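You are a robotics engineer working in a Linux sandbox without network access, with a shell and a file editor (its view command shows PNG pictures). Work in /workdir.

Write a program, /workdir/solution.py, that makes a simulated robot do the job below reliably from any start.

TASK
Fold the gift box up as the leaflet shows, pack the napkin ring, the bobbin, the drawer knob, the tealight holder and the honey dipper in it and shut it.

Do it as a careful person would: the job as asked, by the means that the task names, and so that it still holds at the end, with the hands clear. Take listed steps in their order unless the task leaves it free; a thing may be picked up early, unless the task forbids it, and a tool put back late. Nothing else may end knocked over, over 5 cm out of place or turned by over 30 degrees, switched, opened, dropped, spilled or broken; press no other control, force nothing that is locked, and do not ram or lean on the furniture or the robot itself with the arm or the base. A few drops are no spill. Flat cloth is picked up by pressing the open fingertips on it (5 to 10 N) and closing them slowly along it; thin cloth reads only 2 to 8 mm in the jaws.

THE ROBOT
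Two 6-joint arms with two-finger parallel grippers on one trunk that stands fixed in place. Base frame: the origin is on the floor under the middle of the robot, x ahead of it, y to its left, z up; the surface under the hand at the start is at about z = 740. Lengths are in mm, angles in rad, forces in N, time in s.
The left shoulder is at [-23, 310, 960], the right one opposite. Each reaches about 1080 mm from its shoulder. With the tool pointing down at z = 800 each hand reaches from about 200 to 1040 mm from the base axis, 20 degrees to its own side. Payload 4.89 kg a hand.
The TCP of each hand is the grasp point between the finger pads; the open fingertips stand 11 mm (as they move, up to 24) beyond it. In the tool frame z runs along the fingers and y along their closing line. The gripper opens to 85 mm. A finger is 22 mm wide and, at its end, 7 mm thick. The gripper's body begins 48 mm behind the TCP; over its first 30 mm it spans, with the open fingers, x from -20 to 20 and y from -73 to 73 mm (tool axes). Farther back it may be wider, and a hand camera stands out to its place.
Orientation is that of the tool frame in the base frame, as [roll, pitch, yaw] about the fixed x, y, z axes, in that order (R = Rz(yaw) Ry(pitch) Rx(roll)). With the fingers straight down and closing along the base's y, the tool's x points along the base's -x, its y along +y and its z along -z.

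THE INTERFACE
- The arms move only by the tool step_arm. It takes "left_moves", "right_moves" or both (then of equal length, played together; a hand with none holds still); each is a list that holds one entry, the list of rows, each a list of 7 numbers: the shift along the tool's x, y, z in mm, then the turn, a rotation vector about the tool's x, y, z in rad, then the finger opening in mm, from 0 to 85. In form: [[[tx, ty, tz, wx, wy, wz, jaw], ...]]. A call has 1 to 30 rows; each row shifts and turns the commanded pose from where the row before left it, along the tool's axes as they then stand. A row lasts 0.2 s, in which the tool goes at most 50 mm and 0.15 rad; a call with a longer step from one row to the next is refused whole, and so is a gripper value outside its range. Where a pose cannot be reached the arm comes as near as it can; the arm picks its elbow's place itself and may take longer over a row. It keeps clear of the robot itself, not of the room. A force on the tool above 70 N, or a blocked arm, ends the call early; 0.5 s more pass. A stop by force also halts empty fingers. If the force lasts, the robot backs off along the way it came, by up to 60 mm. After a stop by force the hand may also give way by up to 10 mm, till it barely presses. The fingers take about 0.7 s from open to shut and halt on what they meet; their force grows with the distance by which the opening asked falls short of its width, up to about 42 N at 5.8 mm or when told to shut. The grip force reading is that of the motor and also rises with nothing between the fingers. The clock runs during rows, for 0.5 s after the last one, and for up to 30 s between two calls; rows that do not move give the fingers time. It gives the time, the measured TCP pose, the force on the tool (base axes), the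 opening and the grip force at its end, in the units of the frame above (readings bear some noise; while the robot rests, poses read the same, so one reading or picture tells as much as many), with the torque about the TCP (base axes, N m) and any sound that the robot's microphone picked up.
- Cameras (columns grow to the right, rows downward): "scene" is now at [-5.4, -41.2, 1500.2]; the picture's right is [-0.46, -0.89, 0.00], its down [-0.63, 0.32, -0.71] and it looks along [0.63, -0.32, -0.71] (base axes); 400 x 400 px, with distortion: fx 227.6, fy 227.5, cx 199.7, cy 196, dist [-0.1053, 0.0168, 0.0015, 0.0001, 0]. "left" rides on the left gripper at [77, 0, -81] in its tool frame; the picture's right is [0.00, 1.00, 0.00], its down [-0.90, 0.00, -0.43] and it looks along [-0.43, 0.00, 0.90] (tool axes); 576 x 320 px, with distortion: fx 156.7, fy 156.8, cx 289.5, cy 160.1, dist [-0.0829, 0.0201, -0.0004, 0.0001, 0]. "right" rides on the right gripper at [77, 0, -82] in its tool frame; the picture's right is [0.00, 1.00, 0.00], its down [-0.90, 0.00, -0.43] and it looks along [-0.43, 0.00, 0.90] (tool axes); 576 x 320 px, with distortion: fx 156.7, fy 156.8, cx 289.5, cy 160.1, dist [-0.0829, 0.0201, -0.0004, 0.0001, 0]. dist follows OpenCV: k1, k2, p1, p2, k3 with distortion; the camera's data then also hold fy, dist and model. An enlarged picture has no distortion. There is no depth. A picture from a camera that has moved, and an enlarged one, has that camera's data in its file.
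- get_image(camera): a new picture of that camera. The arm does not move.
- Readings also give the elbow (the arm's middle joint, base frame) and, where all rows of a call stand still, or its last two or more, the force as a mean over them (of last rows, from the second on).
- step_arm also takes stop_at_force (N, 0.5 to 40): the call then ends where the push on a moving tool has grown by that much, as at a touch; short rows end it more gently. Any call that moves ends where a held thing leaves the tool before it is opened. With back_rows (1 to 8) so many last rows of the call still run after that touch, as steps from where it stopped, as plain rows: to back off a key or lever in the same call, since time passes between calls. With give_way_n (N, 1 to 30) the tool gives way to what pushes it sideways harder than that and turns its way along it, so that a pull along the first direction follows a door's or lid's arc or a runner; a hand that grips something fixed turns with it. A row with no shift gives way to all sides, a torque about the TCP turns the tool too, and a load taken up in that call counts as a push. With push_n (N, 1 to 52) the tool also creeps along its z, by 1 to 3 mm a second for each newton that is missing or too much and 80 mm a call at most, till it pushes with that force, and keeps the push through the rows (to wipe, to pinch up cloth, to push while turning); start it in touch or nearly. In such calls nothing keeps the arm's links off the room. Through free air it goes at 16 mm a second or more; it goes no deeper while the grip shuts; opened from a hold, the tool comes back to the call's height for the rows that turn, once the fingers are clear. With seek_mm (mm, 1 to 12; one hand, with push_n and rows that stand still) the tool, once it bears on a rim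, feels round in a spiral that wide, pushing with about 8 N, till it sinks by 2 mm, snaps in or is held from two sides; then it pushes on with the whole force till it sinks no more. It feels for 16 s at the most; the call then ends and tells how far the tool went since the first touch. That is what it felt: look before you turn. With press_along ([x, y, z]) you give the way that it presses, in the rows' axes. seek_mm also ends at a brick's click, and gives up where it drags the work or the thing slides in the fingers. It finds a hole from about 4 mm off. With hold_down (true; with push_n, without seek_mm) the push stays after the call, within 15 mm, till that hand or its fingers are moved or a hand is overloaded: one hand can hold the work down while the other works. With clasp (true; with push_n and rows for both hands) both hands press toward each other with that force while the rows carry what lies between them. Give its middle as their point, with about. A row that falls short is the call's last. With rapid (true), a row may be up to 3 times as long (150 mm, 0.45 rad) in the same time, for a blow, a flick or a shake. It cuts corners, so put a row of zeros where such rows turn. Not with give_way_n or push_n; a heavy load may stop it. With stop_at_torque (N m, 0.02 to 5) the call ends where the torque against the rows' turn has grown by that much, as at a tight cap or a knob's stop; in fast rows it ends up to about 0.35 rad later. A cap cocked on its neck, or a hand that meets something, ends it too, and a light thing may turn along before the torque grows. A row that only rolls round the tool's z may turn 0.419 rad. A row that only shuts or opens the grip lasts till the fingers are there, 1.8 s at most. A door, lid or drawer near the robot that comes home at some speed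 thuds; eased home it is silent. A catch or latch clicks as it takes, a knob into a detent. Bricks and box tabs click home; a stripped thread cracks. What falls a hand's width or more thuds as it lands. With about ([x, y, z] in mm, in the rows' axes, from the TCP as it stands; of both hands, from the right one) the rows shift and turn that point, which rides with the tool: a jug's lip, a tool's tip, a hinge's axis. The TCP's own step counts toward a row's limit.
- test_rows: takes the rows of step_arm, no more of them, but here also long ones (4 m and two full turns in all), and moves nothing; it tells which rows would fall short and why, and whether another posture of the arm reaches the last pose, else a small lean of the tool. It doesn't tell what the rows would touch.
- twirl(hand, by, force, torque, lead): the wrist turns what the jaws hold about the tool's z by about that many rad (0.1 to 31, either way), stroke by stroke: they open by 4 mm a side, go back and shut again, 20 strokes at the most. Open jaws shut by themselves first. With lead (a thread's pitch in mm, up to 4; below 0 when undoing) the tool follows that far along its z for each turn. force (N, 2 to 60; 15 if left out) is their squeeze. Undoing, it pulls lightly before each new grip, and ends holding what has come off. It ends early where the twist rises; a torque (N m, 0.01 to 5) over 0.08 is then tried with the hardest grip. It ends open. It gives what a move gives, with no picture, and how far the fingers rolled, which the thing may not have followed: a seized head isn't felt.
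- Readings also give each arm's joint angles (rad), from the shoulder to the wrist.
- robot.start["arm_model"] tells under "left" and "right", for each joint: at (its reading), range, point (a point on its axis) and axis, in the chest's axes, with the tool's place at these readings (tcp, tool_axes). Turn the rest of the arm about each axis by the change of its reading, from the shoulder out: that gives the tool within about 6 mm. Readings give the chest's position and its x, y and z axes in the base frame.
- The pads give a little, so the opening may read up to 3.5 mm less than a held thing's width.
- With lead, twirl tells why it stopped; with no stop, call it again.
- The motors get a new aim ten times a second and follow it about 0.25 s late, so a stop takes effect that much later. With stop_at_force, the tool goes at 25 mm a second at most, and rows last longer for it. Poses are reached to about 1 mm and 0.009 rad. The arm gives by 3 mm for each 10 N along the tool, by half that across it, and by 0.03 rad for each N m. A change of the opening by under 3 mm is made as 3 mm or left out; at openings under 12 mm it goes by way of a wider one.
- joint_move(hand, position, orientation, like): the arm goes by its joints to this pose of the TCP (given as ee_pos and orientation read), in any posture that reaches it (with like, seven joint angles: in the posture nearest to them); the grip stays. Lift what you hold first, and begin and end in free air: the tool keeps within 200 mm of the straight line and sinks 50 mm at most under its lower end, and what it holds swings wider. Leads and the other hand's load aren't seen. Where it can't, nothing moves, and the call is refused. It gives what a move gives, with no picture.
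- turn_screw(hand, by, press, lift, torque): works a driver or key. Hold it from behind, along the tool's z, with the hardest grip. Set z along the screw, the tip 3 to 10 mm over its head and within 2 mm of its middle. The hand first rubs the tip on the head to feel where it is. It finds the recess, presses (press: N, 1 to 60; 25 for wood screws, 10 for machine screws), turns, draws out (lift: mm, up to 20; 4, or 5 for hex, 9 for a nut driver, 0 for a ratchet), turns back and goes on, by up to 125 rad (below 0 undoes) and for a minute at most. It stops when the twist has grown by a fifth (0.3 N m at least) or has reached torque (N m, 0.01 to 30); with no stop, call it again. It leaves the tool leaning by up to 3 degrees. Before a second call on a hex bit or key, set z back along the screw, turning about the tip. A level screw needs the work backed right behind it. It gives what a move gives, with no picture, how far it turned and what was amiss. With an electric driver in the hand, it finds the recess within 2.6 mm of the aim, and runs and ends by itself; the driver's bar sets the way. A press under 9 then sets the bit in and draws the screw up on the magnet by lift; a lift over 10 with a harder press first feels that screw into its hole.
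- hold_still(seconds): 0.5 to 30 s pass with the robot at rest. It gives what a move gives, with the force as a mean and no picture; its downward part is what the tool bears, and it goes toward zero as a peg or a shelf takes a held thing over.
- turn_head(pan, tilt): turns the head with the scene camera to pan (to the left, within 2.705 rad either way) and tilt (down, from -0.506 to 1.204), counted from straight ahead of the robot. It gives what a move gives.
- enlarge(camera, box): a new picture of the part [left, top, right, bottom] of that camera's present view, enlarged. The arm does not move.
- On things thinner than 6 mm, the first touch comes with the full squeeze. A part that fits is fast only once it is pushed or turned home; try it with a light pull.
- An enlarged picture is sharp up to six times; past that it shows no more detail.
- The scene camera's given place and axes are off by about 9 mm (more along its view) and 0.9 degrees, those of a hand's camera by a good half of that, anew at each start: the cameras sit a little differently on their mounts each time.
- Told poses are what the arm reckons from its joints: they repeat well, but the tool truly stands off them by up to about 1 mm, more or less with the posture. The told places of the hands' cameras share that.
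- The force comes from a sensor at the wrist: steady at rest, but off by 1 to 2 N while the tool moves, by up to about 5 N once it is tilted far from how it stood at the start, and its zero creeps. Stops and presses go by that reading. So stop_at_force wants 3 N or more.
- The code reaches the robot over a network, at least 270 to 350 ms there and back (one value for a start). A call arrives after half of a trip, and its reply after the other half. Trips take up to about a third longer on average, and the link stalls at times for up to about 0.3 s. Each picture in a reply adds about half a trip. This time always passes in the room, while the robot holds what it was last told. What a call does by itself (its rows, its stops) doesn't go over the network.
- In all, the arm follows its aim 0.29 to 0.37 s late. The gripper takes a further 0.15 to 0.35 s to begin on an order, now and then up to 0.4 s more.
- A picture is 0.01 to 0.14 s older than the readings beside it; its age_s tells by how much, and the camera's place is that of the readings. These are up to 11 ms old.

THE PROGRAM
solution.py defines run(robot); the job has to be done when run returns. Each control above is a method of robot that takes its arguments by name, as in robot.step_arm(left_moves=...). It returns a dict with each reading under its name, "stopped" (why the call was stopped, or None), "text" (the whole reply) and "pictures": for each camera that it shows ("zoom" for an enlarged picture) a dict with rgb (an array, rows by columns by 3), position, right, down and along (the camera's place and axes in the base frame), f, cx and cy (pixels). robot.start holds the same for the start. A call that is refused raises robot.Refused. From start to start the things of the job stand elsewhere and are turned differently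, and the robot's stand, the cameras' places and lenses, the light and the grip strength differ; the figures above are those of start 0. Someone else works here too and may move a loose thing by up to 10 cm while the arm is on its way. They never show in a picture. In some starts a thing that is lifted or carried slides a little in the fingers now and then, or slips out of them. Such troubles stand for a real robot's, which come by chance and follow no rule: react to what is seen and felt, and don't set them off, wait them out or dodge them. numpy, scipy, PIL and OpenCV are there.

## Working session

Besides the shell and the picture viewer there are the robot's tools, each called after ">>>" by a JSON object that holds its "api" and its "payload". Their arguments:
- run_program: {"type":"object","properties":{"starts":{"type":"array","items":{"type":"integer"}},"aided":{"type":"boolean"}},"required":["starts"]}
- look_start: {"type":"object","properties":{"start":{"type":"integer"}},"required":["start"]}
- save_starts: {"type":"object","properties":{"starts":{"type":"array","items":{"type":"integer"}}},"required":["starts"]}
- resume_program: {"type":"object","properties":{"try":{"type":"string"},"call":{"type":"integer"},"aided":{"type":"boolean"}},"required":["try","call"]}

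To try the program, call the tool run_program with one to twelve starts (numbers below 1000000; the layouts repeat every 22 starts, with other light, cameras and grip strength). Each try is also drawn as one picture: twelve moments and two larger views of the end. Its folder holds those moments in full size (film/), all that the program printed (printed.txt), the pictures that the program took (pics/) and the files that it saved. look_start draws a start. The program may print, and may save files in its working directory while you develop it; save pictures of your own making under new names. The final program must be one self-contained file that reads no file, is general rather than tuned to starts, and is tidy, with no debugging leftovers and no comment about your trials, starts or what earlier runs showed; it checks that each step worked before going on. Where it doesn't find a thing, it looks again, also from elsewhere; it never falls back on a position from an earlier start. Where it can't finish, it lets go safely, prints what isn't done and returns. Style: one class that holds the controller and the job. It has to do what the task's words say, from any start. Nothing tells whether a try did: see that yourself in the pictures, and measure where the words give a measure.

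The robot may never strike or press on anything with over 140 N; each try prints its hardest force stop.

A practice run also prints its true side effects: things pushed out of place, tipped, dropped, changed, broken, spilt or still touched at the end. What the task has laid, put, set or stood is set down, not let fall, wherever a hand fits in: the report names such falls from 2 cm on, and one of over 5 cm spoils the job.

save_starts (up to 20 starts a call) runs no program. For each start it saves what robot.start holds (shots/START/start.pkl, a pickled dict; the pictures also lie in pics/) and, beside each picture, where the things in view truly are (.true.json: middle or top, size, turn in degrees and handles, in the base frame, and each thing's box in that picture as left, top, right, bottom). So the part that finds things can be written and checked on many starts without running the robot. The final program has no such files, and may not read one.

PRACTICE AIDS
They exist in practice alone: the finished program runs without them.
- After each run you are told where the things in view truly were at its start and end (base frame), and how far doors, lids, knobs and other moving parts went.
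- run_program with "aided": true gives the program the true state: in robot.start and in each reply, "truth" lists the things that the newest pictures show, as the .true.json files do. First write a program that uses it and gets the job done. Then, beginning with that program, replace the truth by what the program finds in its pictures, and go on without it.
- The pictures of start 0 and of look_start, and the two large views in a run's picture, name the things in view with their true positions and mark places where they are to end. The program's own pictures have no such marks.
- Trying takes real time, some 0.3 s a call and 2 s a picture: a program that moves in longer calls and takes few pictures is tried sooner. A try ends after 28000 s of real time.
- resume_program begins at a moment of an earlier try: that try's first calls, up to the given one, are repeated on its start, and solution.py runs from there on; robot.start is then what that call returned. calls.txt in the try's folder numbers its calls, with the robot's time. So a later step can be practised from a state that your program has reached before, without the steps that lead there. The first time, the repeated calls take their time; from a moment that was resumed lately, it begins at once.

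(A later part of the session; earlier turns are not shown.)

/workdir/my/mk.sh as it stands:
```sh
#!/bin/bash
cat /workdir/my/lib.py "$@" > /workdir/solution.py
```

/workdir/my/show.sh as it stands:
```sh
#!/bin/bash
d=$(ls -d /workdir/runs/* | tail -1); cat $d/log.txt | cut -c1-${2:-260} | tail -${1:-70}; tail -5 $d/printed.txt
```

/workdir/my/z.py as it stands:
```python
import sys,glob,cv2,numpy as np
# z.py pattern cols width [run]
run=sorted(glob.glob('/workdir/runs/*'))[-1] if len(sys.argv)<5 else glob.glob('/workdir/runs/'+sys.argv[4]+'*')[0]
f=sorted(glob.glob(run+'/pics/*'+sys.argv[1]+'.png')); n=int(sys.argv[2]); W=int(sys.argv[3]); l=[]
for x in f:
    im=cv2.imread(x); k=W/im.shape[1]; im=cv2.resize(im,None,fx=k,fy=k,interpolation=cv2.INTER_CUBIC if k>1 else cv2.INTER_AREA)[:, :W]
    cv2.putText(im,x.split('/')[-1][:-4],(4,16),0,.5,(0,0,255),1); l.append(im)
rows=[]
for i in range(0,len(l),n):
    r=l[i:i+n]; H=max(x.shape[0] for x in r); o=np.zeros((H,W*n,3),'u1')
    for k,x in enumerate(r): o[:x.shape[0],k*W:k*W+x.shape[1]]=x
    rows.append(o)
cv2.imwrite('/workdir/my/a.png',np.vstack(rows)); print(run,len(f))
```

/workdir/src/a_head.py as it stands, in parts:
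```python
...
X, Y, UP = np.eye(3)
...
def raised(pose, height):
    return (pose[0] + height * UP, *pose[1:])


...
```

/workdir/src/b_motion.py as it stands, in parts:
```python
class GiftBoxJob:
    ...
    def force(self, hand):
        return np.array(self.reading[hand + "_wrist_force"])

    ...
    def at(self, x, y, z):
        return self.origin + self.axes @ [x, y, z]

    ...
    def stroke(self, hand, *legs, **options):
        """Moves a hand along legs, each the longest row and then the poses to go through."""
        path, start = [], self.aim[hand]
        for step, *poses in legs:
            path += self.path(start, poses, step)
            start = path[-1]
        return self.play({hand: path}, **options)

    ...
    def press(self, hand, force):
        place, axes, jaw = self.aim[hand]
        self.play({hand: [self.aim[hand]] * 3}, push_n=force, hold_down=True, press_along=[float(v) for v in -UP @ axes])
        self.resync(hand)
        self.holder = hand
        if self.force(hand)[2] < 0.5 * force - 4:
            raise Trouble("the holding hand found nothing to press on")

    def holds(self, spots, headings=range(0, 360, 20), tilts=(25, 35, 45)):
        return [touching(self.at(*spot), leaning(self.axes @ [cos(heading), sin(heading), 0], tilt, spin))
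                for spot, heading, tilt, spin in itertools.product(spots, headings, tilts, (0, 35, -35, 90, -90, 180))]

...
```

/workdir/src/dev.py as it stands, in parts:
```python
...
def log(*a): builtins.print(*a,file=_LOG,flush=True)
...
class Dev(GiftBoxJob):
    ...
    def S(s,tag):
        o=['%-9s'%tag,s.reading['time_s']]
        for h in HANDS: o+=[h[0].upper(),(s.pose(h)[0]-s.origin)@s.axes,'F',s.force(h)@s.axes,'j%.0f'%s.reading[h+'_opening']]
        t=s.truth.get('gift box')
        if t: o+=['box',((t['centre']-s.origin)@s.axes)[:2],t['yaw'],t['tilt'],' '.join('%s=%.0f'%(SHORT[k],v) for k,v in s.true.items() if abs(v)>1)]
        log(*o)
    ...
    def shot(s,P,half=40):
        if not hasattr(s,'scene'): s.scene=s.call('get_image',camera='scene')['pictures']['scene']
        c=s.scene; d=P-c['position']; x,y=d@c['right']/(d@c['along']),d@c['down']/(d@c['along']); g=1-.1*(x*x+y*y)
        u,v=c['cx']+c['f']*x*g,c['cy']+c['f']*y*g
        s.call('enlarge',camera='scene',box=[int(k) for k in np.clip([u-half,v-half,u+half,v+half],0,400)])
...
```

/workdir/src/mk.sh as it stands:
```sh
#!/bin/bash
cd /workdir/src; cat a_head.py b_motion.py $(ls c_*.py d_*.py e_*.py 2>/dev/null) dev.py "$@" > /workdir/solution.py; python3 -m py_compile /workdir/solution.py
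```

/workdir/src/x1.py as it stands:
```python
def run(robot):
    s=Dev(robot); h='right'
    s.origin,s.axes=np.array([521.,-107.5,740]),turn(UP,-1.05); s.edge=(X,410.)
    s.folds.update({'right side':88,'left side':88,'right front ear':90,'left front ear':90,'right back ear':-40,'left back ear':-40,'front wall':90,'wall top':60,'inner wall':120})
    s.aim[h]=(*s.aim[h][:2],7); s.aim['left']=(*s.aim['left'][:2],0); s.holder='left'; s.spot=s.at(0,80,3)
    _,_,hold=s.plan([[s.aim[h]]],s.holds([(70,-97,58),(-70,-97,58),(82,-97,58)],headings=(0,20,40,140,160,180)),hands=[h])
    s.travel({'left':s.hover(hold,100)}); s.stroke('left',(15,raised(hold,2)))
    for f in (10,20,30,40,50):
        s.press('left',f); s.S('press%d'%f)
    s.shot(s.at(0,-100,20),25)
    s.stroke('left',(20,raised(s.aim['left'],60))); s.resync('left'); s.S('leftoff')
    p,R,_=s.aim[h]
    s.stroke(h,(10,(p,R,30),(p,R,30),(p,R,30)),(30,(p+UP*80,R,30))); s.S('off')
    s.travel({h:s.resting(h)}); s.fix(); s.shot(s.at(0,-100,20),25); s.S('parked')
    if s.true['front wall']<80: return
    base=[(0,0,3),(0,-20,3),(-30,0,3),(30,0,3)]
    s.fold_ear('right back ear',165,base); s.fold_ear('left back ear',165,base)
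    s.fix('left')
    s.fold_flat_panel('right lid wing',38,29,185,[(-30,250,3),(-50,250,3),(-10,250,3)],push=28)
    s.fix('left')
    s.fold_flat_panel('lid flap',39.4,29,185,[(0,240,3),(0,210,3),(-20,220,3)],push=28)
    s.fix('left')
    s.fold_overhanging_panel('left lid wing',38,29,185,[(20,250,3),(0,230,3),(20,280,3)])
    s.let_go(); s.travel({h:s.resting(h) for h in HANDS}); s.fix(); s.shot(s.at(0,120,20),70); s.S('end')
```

```bash
cd /workdir; my/show.sh 70 300; python3 my/z.py zoom 3 520
```

```text
plan right 0 spot [ 82. -97.  58.] az 40 tilt 45 room 16 cpu 0.05
   travel left 3.9s [-0.4 -0.5 -0.5]
press10   250.4 L [ 87.3 -92.   76.1] F [ 0.3 -0.2  4.8] j0 R [  0.5 -97.6  37.4] F [0.3 0.6 3.7] j9 box [1.  0.5] -1.0 0 IW=120 FW=90 WT=60 LFE=90 RFE=90 RBE=-41 LBE=-38 RS=88 LS=88
press20   252.0 L [ 87.5 -92.5  74.3] F [-0.5 -1.3 16.2] j0 R [  0.5 -97.6  37.4] F [ 0.8 -0.1  3. ] j9 box [1.  0.5] -1.0 0 IW=120 FW=90 WT=60 LFE=90 RFE=90 RBE=-41 LBE=-38 RS=88 LS=88
press30   253.6 L [ 87.8 -93.   73.4] F [-3.9  0.1 29.5] j0 R [  0.5 -97.6  37.3] F [2.3 0.  2.5] j9 box [1.  0.5] -1.0 0 IW=119 FW=90 WT=60 LFE=90 RFE=90 RBE=-41 LBE=-38 RS=88 LS=88
press40   255.2 L [ 87.9 -92.9  73.3] F [-6.6  1.5 40.5] j0 R [  0.5 -97.5  37.3] F [3.2 0.3 1.7] j9 box [1.  0.5] -1.0 0 IW=119 FW=90 WT=61 LFE=90 RFE=90 RBE=-41 LBE=-38 RS=88 LS=88
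press50   256.7 L [ 88. -93.  73.] F [-8.7  2.7 49. ] j0 R [  0.5 -97.6  37.1] F [4.5 0.1 0.8] j9 box [1.  0.5] -1.0 0 IW=116 FW=90 WT=63 LFE=90 RFE=90 RBE=-41 LBE=-38 RS=88 LS=88
leftoff   259.4 L [ 86.8 -92.5 111.2] F [1.6 0.  0.4] j0 R [  0.3 -97.2  37. ] F [1.1 1.8 3.4] j9 box [-0.   1.5] -1.0 0 IW=116 FW=90 WT=63 LFE=90 RFE=90 RBE=-41 LBE=-38 RS=88 LS=88
off       262.0 L [ 86.9 -92.6 111.1] F [ 2.  -0.3  0.7] j0 R [  0.2 -98.2 115.7] F [ 0.2 -0.4  0.2] j30 box [-1.  -1.5] -4.0 8 IW=83 FW=71 WT=36 BW=3 LFE=88 RFE=88 RBE=-41 LBE=-38 RS=88 LS=88
   travel right 2.6s [ 1.9 -1.4 -3.7]
parked    264.6 L [ 89.6 -90.8 111. ] F [ 1.1 -0.4  0.8] j0 R [ -90.7 -462.7  316.3] F [-0.2  0.8 -0.3] j30 box [-0.4 -0.5] -4.0 0 IW=78 FW=51 WT=36 LFE=86 RFE=86 RBE=-41 LBE=-38 RS=88 LS=88
/workdir/runs/031_start15 2
```

```bash
cd /workdir; python3 my/z.py zoom 2 800
```

```text
/workdir/runs/031_start15 2
```

View /workdir/my/a.png

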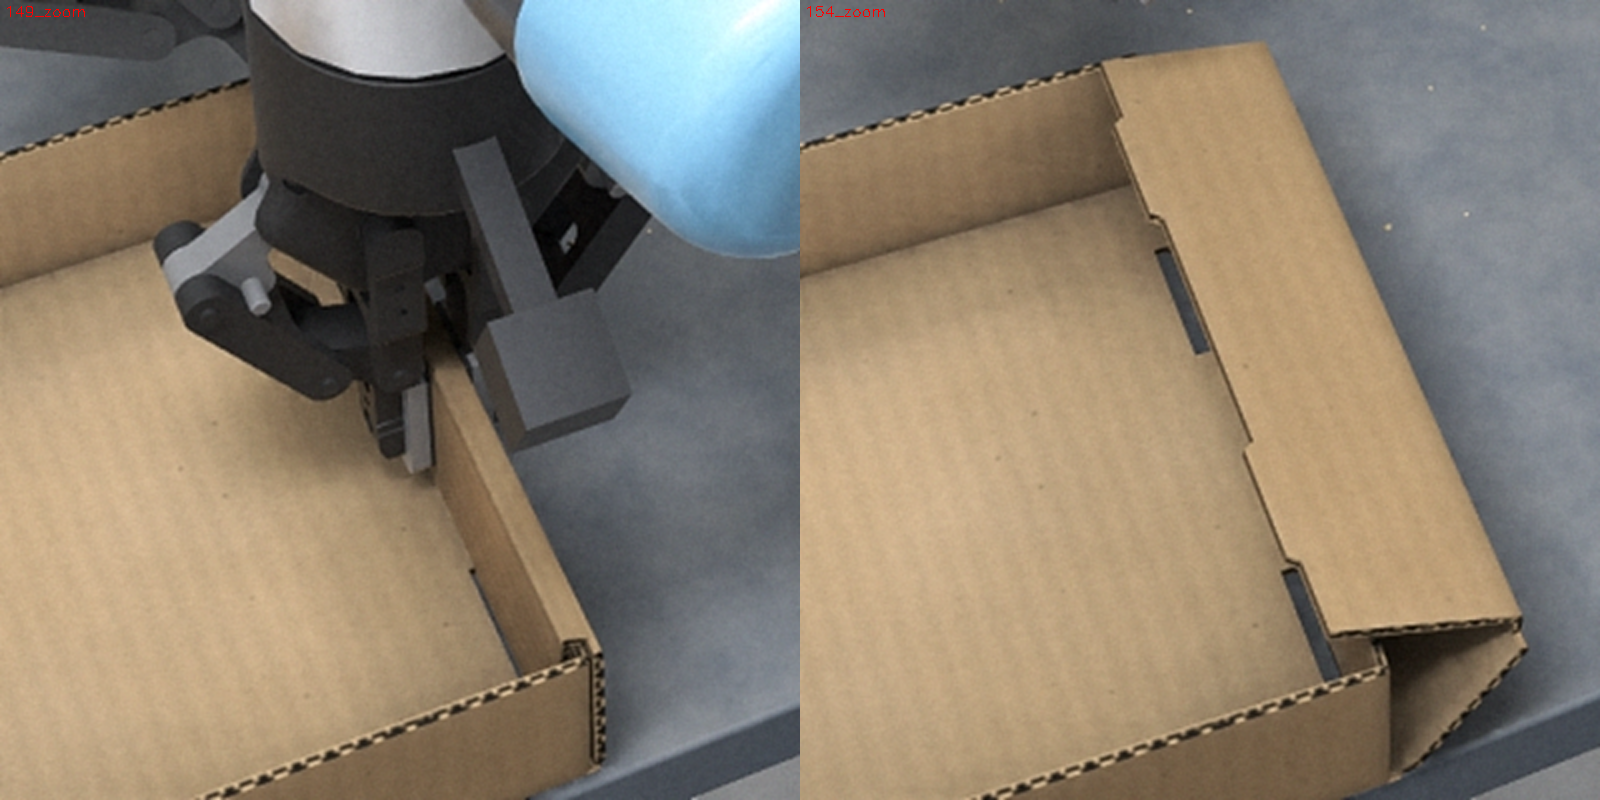

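```bash
cd /workdir/src; python3 - <<'EOF'
s=open('x1.py').read()
a=s.index("    for f in (10,20"); c=s.index("    s.shot(s.at(0,-100,20),25)\n    s.stroke('left',(20")
s=s[:a]+'''    p,R,_=s.aim[h]
    s.stroke(h,(10,(p,R,18),(p,R,18),(p,R,11.5),(p,R,11.5),(p,R,11.5))); s.S('light'); log(s.reading['right_finger_force'])
    for f in (25,40,52):
        s.press('left',f); s.S('press%d'%f)
    for k in range(8):
        if s.force('left')[2]>63: break
        s.stroke('left',(1,raised(s.aim['left'],-1.5),raised(s.aim['left'],-1.5))); s.S('more')
    s.stroke(h,(10,(p,R,0),(p,R,0),(p,R,0))); s.S('hard')
    s.stroke(h,(2,(p-12*UP,R,0))); s.S('pull')
    s.aim[h]=(p-12*UP,R,0)
'''+s[c:]
s=s.replace("s.holds([(70,-97,58),(-70,-97,58),(82,-97,58)]","s.holds([(70,-95,58),(-70,-95,58),(82,-95,58)]")
s=s.replace("s.stroke(h,(10,(p,R,30),(p,R,30),(p,R,30)),(30,(p+UP*80,R,30))); s.S('off')","s.stroke(h,(10,(p,R,30),(p,R,30),(p,R,30))); s.S('open')\n    if s.true['inner wall']+s.true['wall top']<172: return\n    s.stroke(h,(30,(p+UP*80,R,30))); s.S('off')")
open('x2.py','w').write(s)
EOF
./mk.sh x2.py
```

```text
(no output)
```

>>> {"api": "resume_program", "payload": {"try": "027_start15", "call": 104, "aided": true}}

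```text
start 15: the program crashed; ended at 256 s after 6 calls; force stops 0; side effects: gift box front is still touched; gift box roll is still touched; gift box inner is still touched; picture: runs/032_start15/film.png
truly, at the start (base frame, mm): gift box middle [572.0, -210.0, 741.0], turned 2.0 degrees; napkin ring middle [588.0, -507.0, 751.0], turned -19.0 degrees; gift box inside top [572.0, -208.0, 743.0], turned 2.0 degrees; bobbin middle [582.0, -606.0, 752.0], turned -6.0 degrees; drawer knob middle [480.0, -468.0, 752.0], turned -158.0 degrees; tealight holder middle [787.0, -406.0, 751.0], turned -83.0 degrees; honey dipper middle [879.0, -550.0, 751.0], turned -16.0 degrees; gift box left front ear middle [457.0, -342.0, 741.0], turned to -0.0 degrees (shut 90.0, open 0.0); gift box back wall middle [567.0, -84.0, 741.0], turned to -0.0 degrees (shut 90.0, open 0.0); gift box lid middle [563.0, 36.0, 741.0], turned to 0.0 degrees (shut 90.0, open 0.0); gift box inner wall middle [579.0, -390.0, 741.0], turned to 0.0 degrees (shut 90.0, open 0.0); gift box left lid wing middle [452.0, 35.0, 741.0], turned to 0.0 degrees (shut 90.0, open 0.0); gift box left back ear middle [447.0, -90.0, 741.0], turned to 0.0 degrees (shut 90.0, open 0.0); gift box right lid wing middle [673.0, 44.0, 741.0], turned to 0.0 degrees (shut 90.0, open 0.0); gift box right back ear middle [688.0, -80.0, 741.0], turned to 0.0 degrees (shut 90.0, open 0.0); gift box wall top middle [578.0, -363.0, 741.0], turned to 0.0 degrees (shut 90.0, open 0.0)
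truly, at the end (base frame, mm): gift box middle [523.0, -108.0, 742.0], turned -1.0 degrees; napkin ring middle [588.0, -507.0, 751.0], turned -19.0 degrees; gift box inside top [523.0, -106.0, 743.0], turned -1.0 degrees; bobbin middle [582.0, -606.0, 752.0], turned -6.0 degrees; drawer knob middle [480.0, -468.0, 752.0], turned -158.0 degrees; tealight holder middle [787.0, -406.0, 751.0], turned -83.0 degrees; honey dipper middle [879.0, -550.0, 751.0], turned -16.0 degrees; gift box inner wall middle [520.0, -201.0, 769.0], turned to 111.1 degrees (shut 90.0, open 0.0); gift box wall top middle [520.0, -206.0, 791.0], turned to 63.8 degrees (shut 90.0, open 0.0); gift box front wall middle [520.0, -209.0, 766.0], turned to 89.8 degrees (shut 90.0, open 0.0); gift box right front ear middle [588.0, -208.0, 766.0], turned to 89.6 degrees (shut 90.0, open 0.0); gift box left front ear middle [452.0, -205.0, 766.0], turned to 89.6 degrees (shut 90.0, open 0.0); gift box right side middle [620.0, -110.0, 766.0], turned to 88.3 degrees (shut 90.0, open 0.0); gift box left side middle [425.0, -106.0, 766.0], turned to 88.3 degrees (shut 90.0, open 0.0); gift box right back ear middle [640.0, 8.0, 765.0], turned to -41.4 degrees (shut 90.0, open 0.0); gift box back wall middle [525.0, 18.0, 742.0], turned to -0.0 degrees (shut 90.0, open 0.0)
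truly, parts that move: gift box left front ear turns from 90 (shut) to 0 (open) degrees: -0 at the start, -0 to 90 on the way, 89.6 at the end; gift box back wall turns from 90 (shut) to 0 (open) degrees: -0 at the start, -0 to -0 on the way, -0 at the end; gift box lid turns from 90 (shut) to 0 (open) degrees: 0 at the start, 0 to 0 on the way, 0 at the end; gift box inner wall turns from 90 (shut) to 0 (open) degrees: 0 at the start, 0 to 122 on the way, 111.1 at the end; gift box left lid wing turns from 90 (shut) to 0 (open) degrees: 0 at the start, 0 to 0 on the way, 0 at the end; gift box left back ear turns from 90 (shut) to 0 (open) degrees: 0 at the start, -38.2 to 0 on the way, -38.2 at the end; gift box right lid wing turns from 90 (shut) to 0 (open) degrees: 0 at the start, 0 to 0 on the way, 0 at the end; gift box right back ear turns from 90 (shut) to 0 (open) degrees: 0 at the start, -41.4 to 0 on the way, -41.4 at the end
Traceback (most recent call last):
  File "solution.py", line 621, in run
    s.press('left',f); s.S('press%d'%f)
    ~~~~~~~^^^^^^^^^^
  File "solution.py", line 405, in press
    raise Trouble("the holding hand found nothing to press on")
<run_path>.Trouble: the holding hand found nothing to press on
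```

```bash
cd /workdir; my/show.sh 70 300; python3 my/z.py zoom 3 520
```

```text
plan right 0 spot [ 82. -95.  58.] az 40 tilt 45 room 16 cpu 0.05
   travel left 3.8s [-0.5 -0.3 -0.5]
light     252.6 L [ 87.8 -90.3  85.6] F [ 0.9 -0.3  1.1] j0 R [  0.4 -97.2  37.9] F [ 0.8  0.9 -0.1] j13 box [ 1.  -0.5] -1.0 0 IW=121 FW=90 WT=52 LFE=90 RFE=90 RBE=-41 LBE=-38 RS=88 LS=88
3.0
press25   254.1 L [ 87.8 -90.6  77.2] F [-2.  -0.5 14.3] j0 R [  0.4 -97.3  37.9] F [1.9 0.1 0. ] j13 box [ 1.  -0.5] -1.0 0 IW=121 FW=90 WT=53 LFE=90 RFE=90 RBE=-41 LBE=-38 RS=88 LS=88
   ! 255.5 stopped in row 3 (right hand): the held thing left the tool; the commanded pose is now the measured one
    s.press('left',f); s.S('press%d'%f)
    ~~~~~~~^^^^^^^^^^
  File "solution.py", line 405, in press
    raise Trouble("the holding hand found nothing to press on")
<run_path>.Trouble: the holding hand found nothing to press onTraceback (most recent call last):
  File "/workdir/my/z.py", line 13, in <module>
    cv2.imwrite('/workdir/my/a.png',np.vstack(rows)); print(run,len(f))
                                    ~~~~~~~~~^^^^^^
    return _nx.concatenate(arrs, 0, dtype=dtype, casting=casting)
           ~~~~~~~~~~~~~~~^^^^^^^^^^^^^^^^^^^^^^^^^^^^^^^^^^^^^^^
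ValueError: need at least one array to concatenate
```

```bash
cd /workdir; ls; ls src my; cat src/mk.sh; cat src/a_head.py
```

```text
__pycache__
log.txt
my
pics
runs
shots
solution.py
src
start0
my:
S.pkl
a.png
b.png
coll.py
e1.py
e10.py
e11.py
e12.py
e13.py
e14.py
e2.py
e3.py
e4.py
e5.py
e6.py
e7.py
e8.py
e9.py
fitc.py
geom.py
hand0.png
hand1.png
hand2.png
hand3.png
j.py
lib.py
log.txt
map0.png
map1.png
maps.py
mk.sh
mont.py
scene0.png
scene1.png
sheet.py
show.sh
t.py
z.py

src:
a_head.py
b_motion.py
c_fold.py
dev.py
mk.sh
mock.py
t1.py
t2.py
x1.py
x2.py
#!/bin/bash
cd /workdir/src; cat a_head.py b_motion.py $(ls c_*.py d_*.py e_*.py 2>/dev/null) dev.py "$@" > /workdir/solution.py; python3 -m py_compile /workdir/solution.py
"""Folds a mailer box from its flat blank, packs five wooden things in it and shuts it.

Lengths are in mm. The box's frame has its origin under the middle of the base, x toward the right
side (away from the robot), y toward the lid and z up. A pose is (TCP, tool axes, opening).
"""
import itertools
import re

import cv2
import numpy as np
from scipy.optimize import least_squares
from scipy.spatial.transform import Rotation

HANDS = ("left", "right")
OTHER = {"left": "right", "right": "left"}
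SIDE = {"left": -1, "right": 1}
X, Y, UP = np.eye(3)
JOINT_LOW = np.array([-2.967, -1.658, 0.035, -1.152, 0.3, -3.054])
JOINT_HIGH = np.array([2.967, 1.955, 2.862, 4.765, 2.85, 3.054])
TIP = 23.8      # from the TCP to the end of the shut fingers
CARD = 3.0


def mirrored(outline):
    return [(-x, y) for x, y in outline]


def symmetric(half):
    return half + mirrored(half)[::-1]


# The blank: for each panel its parent, a point of its crease, the way it lies from there, and its outline.
FRONT_EAR = [(99.5, -98), (99.5, -156.5), (133, -156.5), (145, -140), (145, -98)]
BACK_EAR = [(99.5, 98), (99.5, 152), (133, 152), (145, 136), (145, 98)]
WALL = [(96.5, -98), (145, -98), (145, 98), (96.5, 98)]
WING = [(92, 156), (108, 163), (122, 178), (130, 200), (130, 325), (92, 340)]
PANELS = {
    "base": (None, (0, 0), (0, 1), symmetric([(96.5, -101.7), (96.5, 101.7)])),
    "right side": ("base", (96.5, 0), (1, 0), WALL),
    "left side": ("base", (-96.5, 0), (-1, 0), mirrored(WALL)),
    "right front ear": ("right side", (120, -98), (0, -1), FRONT_EAR),
    "left front ear": ("left side", (-120, -98), (0, -1), mirrored(FRONT_EAR)),
    "right back ear": ("right side", (120, 98), (0, 1), BACK_EAR),
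    "left back ear": ("left side", (-120, 98), (0, 1), mirrored(BACK_EAR)),
    "front wall": ("base", (0, -101.7), (0, -1), symmetric([(96.5, -101.7), (96.5, -149.5)])),
    "wall top": ("front wall", (0, -149.5), (0, -1), symmetric([(93, -149.5), (93, -156.2)])),
    "inner wall": ("wall top", (0, -156.2), (0, -1), symmetric([(93, -156.2), (93, -203)])),
    "back wall": ("base", (0, 101.7), (0, 1), symmetric([(96.5, 101.7), (96.5, 149.6)])),
    "lid": ("back wall", (0, 149.6), (0, 1), symmetric([(92, 149.6), (92, 342.6)])),
    "right lid wing": ("lid", (92, 250), (1, 0), WING),
    "left lid wing": ("lid", (-92, 250), (-1, 0), mirrored(WING)),
    "lid flap": ("lid", (0, 342.6), (0, 1), symmetric([(90, 342.6), (78, 382)])),
}


class Trouble(Exception):
    """A step could not be done."""


def unit(v):
    v = np.asarray(v, float)
    return v / np.linalg.norm(v, axis=-1, keepdims=True)


def sin(degrees):
    return np.sin(np.radians(degrees))


def cos(degrees):
    return np.cos(np.radians(degrees))


def turn(axis, degrees):
    return Rotation.from_rotvec(np.asarray(axis, float) * np.radians(degrees)).as_matrix()


def tool_axes(z, x=None, y=None):
    """Tool axes with the fingers along z, and x or y as near as can be to the one given."""
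    z = unit(z)
    x = unit(np.cross(y, z)) if x is None else unit(x - z * (x @ z))
    return np.column_stack([x, np.cross(z, x), z])


def leaning(toward, tilt, spin=0):
    """Tool axes for a hand that leans toward a level direction; at spin 0 its camera is on top."""
    return tool_axes(-cos(tilt) * UP - sin(tilt) * toward, x=sin(tilt) * UP - cos(tilt) * toward) @ turn(UP, spin)


def tip_length(jaw):
    return np.interp(jaw, [0, 20, 40, 60, 72, 85], [TIP, 24.1, 22.7, 18.9, 15.5, 10.8])


def touching(point, axes, way=-UP):
    """The pose in which the shut fingers' foremost edge, seen along way, is at the point."""
    corner = axes @ (np.clip(5 * way @ axes, -1, 1) * [11, 7, 0] + [0, 0, TIP])
    return point - corner, axes, 0


def raised(pose, height):
    return (pose[0] + height * UP, *pose[1:])


def panel_frames(folds):
    """For each panel the turn and shift that take it from the flat blank to its place in the box's frame."""
    frames = {None: (np.eye(3), np.zeros(3))}
    for name, (parent, crease, way, _) in PANELS.items():
        rotation, shift = frames[parent]
        own = turn([way[1], -way[0], 0], folds.get(name, 0))
        crease = np.array([*crease, CARD / 2])
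        frames[name] = rotation @ own, shift + rotation @ (crease - own @ crease)
    return frames


def outline_of(name, frames, level=CARD / 2):
    rotation, shift = frames[name]
    return np.array([(x, y, level) for x, y in PANELS[name][3]]) @ rotation.T + shift


def shoulder(hand):
    return np.array([60.0, -420.0 * SIDE[hand], 960.0])


def joints_for(hand, poses):
    """Joint angles with the elbow up for each pose; NaN where it is out of reach."""
    side = SIDE[hand]
    place, axes = np.array([p[0] for p in poses]), np.array([p[1] for p in poses])
    along = axes[:, :, 2]
    wrist = place - 242 * along - shoulder(hand)
    with np.errstate(invalid="ignore"):
        pan = np.arctan2(wrist[:, 1], wrist[:, 0]) - np.arcsin(134 * side / np.hypot(wrist[:, 0], wrist[:, 1]))
        out = np.outer(np.cos(pan), X) + np.outer(np.sin(pan), Y)
        across = np.cross(UP, out)
        link = unit(np.cross(along, across))
        far, high = ((wrist - 100 * link) * out).sum(1), (wrist - 100 * link)[:, 2]
        elbow = np.arccos((far ** 2 + high ** 2 - 425 ** 2 - 392 ** 2) / (2 * 425 * 392))
    lift = np.arctan2(far, high) - np.arctan2(392 * np.sin(elbow), 425 + 392 * np.cos(elbow))
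    pitch = (lift + elbow + np.arctan2(link[:, 2], (link * out).sum(1)) + 1.3) % (2 * np.pi) - 1.3
    yaw = np.arccos(np.clip(side * (along * across).sum(1), -1, 1))
    roll = side * np.arctan2((link * axes[:, :, 1]).sum(1), -(link * axes[:, :, 0]).sum(1))
    return np.column_stack([side * pan, lift, elbow, pitch, yaw, roll])


RADII = np.array([60, 50, 55, 38, 40, 40, 40, 40, 27, 24, 19, 16, 16, 11, 11], float)
GRIPPER, FINGERS = 7, 13    # where these parts begin among an arm's capsules


def arm_shape(hand, q, jaw=0):
    """TCP, tool axes and the ends of the capsules that enclose the arm, for each row of joint angles."""
    side, q = SIDE[hand], np.atleast_2d(q)[:, :, None]
    out = np.cos(side * q[:, 0]) * X + np.sin(side * q[:, 0]) * Y
    across = side * np.cross(UP, out)
    upper, fore = (np.sin(a) * out + np.cos(a) * UP for a in (q[:, 1], q[:, 1] + q[:, 2]))
    pitch = q[:, 3] - q[:, 1] - q[:, 2]
    link = np.cos(pitch) * out + np.sin(pitch) * UP
    z = np.cos(q[:, 4]) * across + np.sin(q[:, 4]) * (np.sin(pitch) * out - np.cos(pitch) * UP)
    x = side * np.cross(link, z) * np.sin(q[:, 5]) - link * np.cos(q[:, 5])
    y = np.cross(z, x)
    root = shoulder(hand) + 138 * across
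    elbow = root - 131 * across + 425 * upper
    first = elbow + 392 * fore
    second = first + 127 * across
    wrist = second + 100 * link
    tcp = wrist + 242 * z
    half, tip = np.reshape(jaw, (-1, 1)) / 2, np.reshape(tip_length(jaw), (-1, 1))

    def at(a, b, c):
        return tcp + a * x + b * y + c * z
    ends = [(root - 100 * across, root + 20 * across), (root, root + 400 * upper),
            (elbow + 20 * across, elbow + 140 * across), (elbow, first), (first - 20 * across, second),
            (second - 10 * link, wrist + 10 * link), (wrist - 20 * z, wrist + 100 * z),
            (at(0, 0, -142), at(0, 0, -88)), (at(45, 0, -108), at(81, 0, -99)),
            (at(-38, -12, -106), at(-38, 12, -106)), (at(0, -47, -66), at(0, 47, -66))]
    ends += [(at(0, k * (half + 14), tip - 47), at(0, k * (48 + half / 4), -62)) for k in (-1, 1)]
    ends += [(at(0, k * (half + 1), tip - 10), at(0, k * (half + 6), tip - 40)) for k in (-1, 1)]
    return tcp, np.stack([x, y, z], -1), np.array(ends).transpose(2, 0, 1, 3)


def gaps(ends, radii, others, other_radii):
    """Least gap between two sets of capsules, (..., n, 2, 3) and (..., m, 2, 3)."""
    a, b = ends[..., :, None, :, :], others[..., None, :, :, :]
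    u, v, w = a[..., 1, :] - a[..., 0, :], b[..., 1, :] - b[..., 0, :], a[..., 0, :] - b[..., 0, :]
    uu, vv, uv, uw, vw = (np.einsum("...i,...i", p, q) for p, q in ((u, u), (v, v), (u, v), (u, w), (v, w)))
    s = np.clip((uv * vw - uw * vv) / (uu * vv - uv * uv + 1e-3), 0, 1)
    t = np.clip((uv * s + vw) / (vv + 1e-6), 0, 1)
    s = np.clip((uv * t - uw) / (uu + 1e-6), 0, 1)
    apart = np.linalg.norm(w + u * s[..., None] - v * t[..., None], axis=-1)
    return (apart - radii[:, None] - other_radii).min((-1, -2))
```

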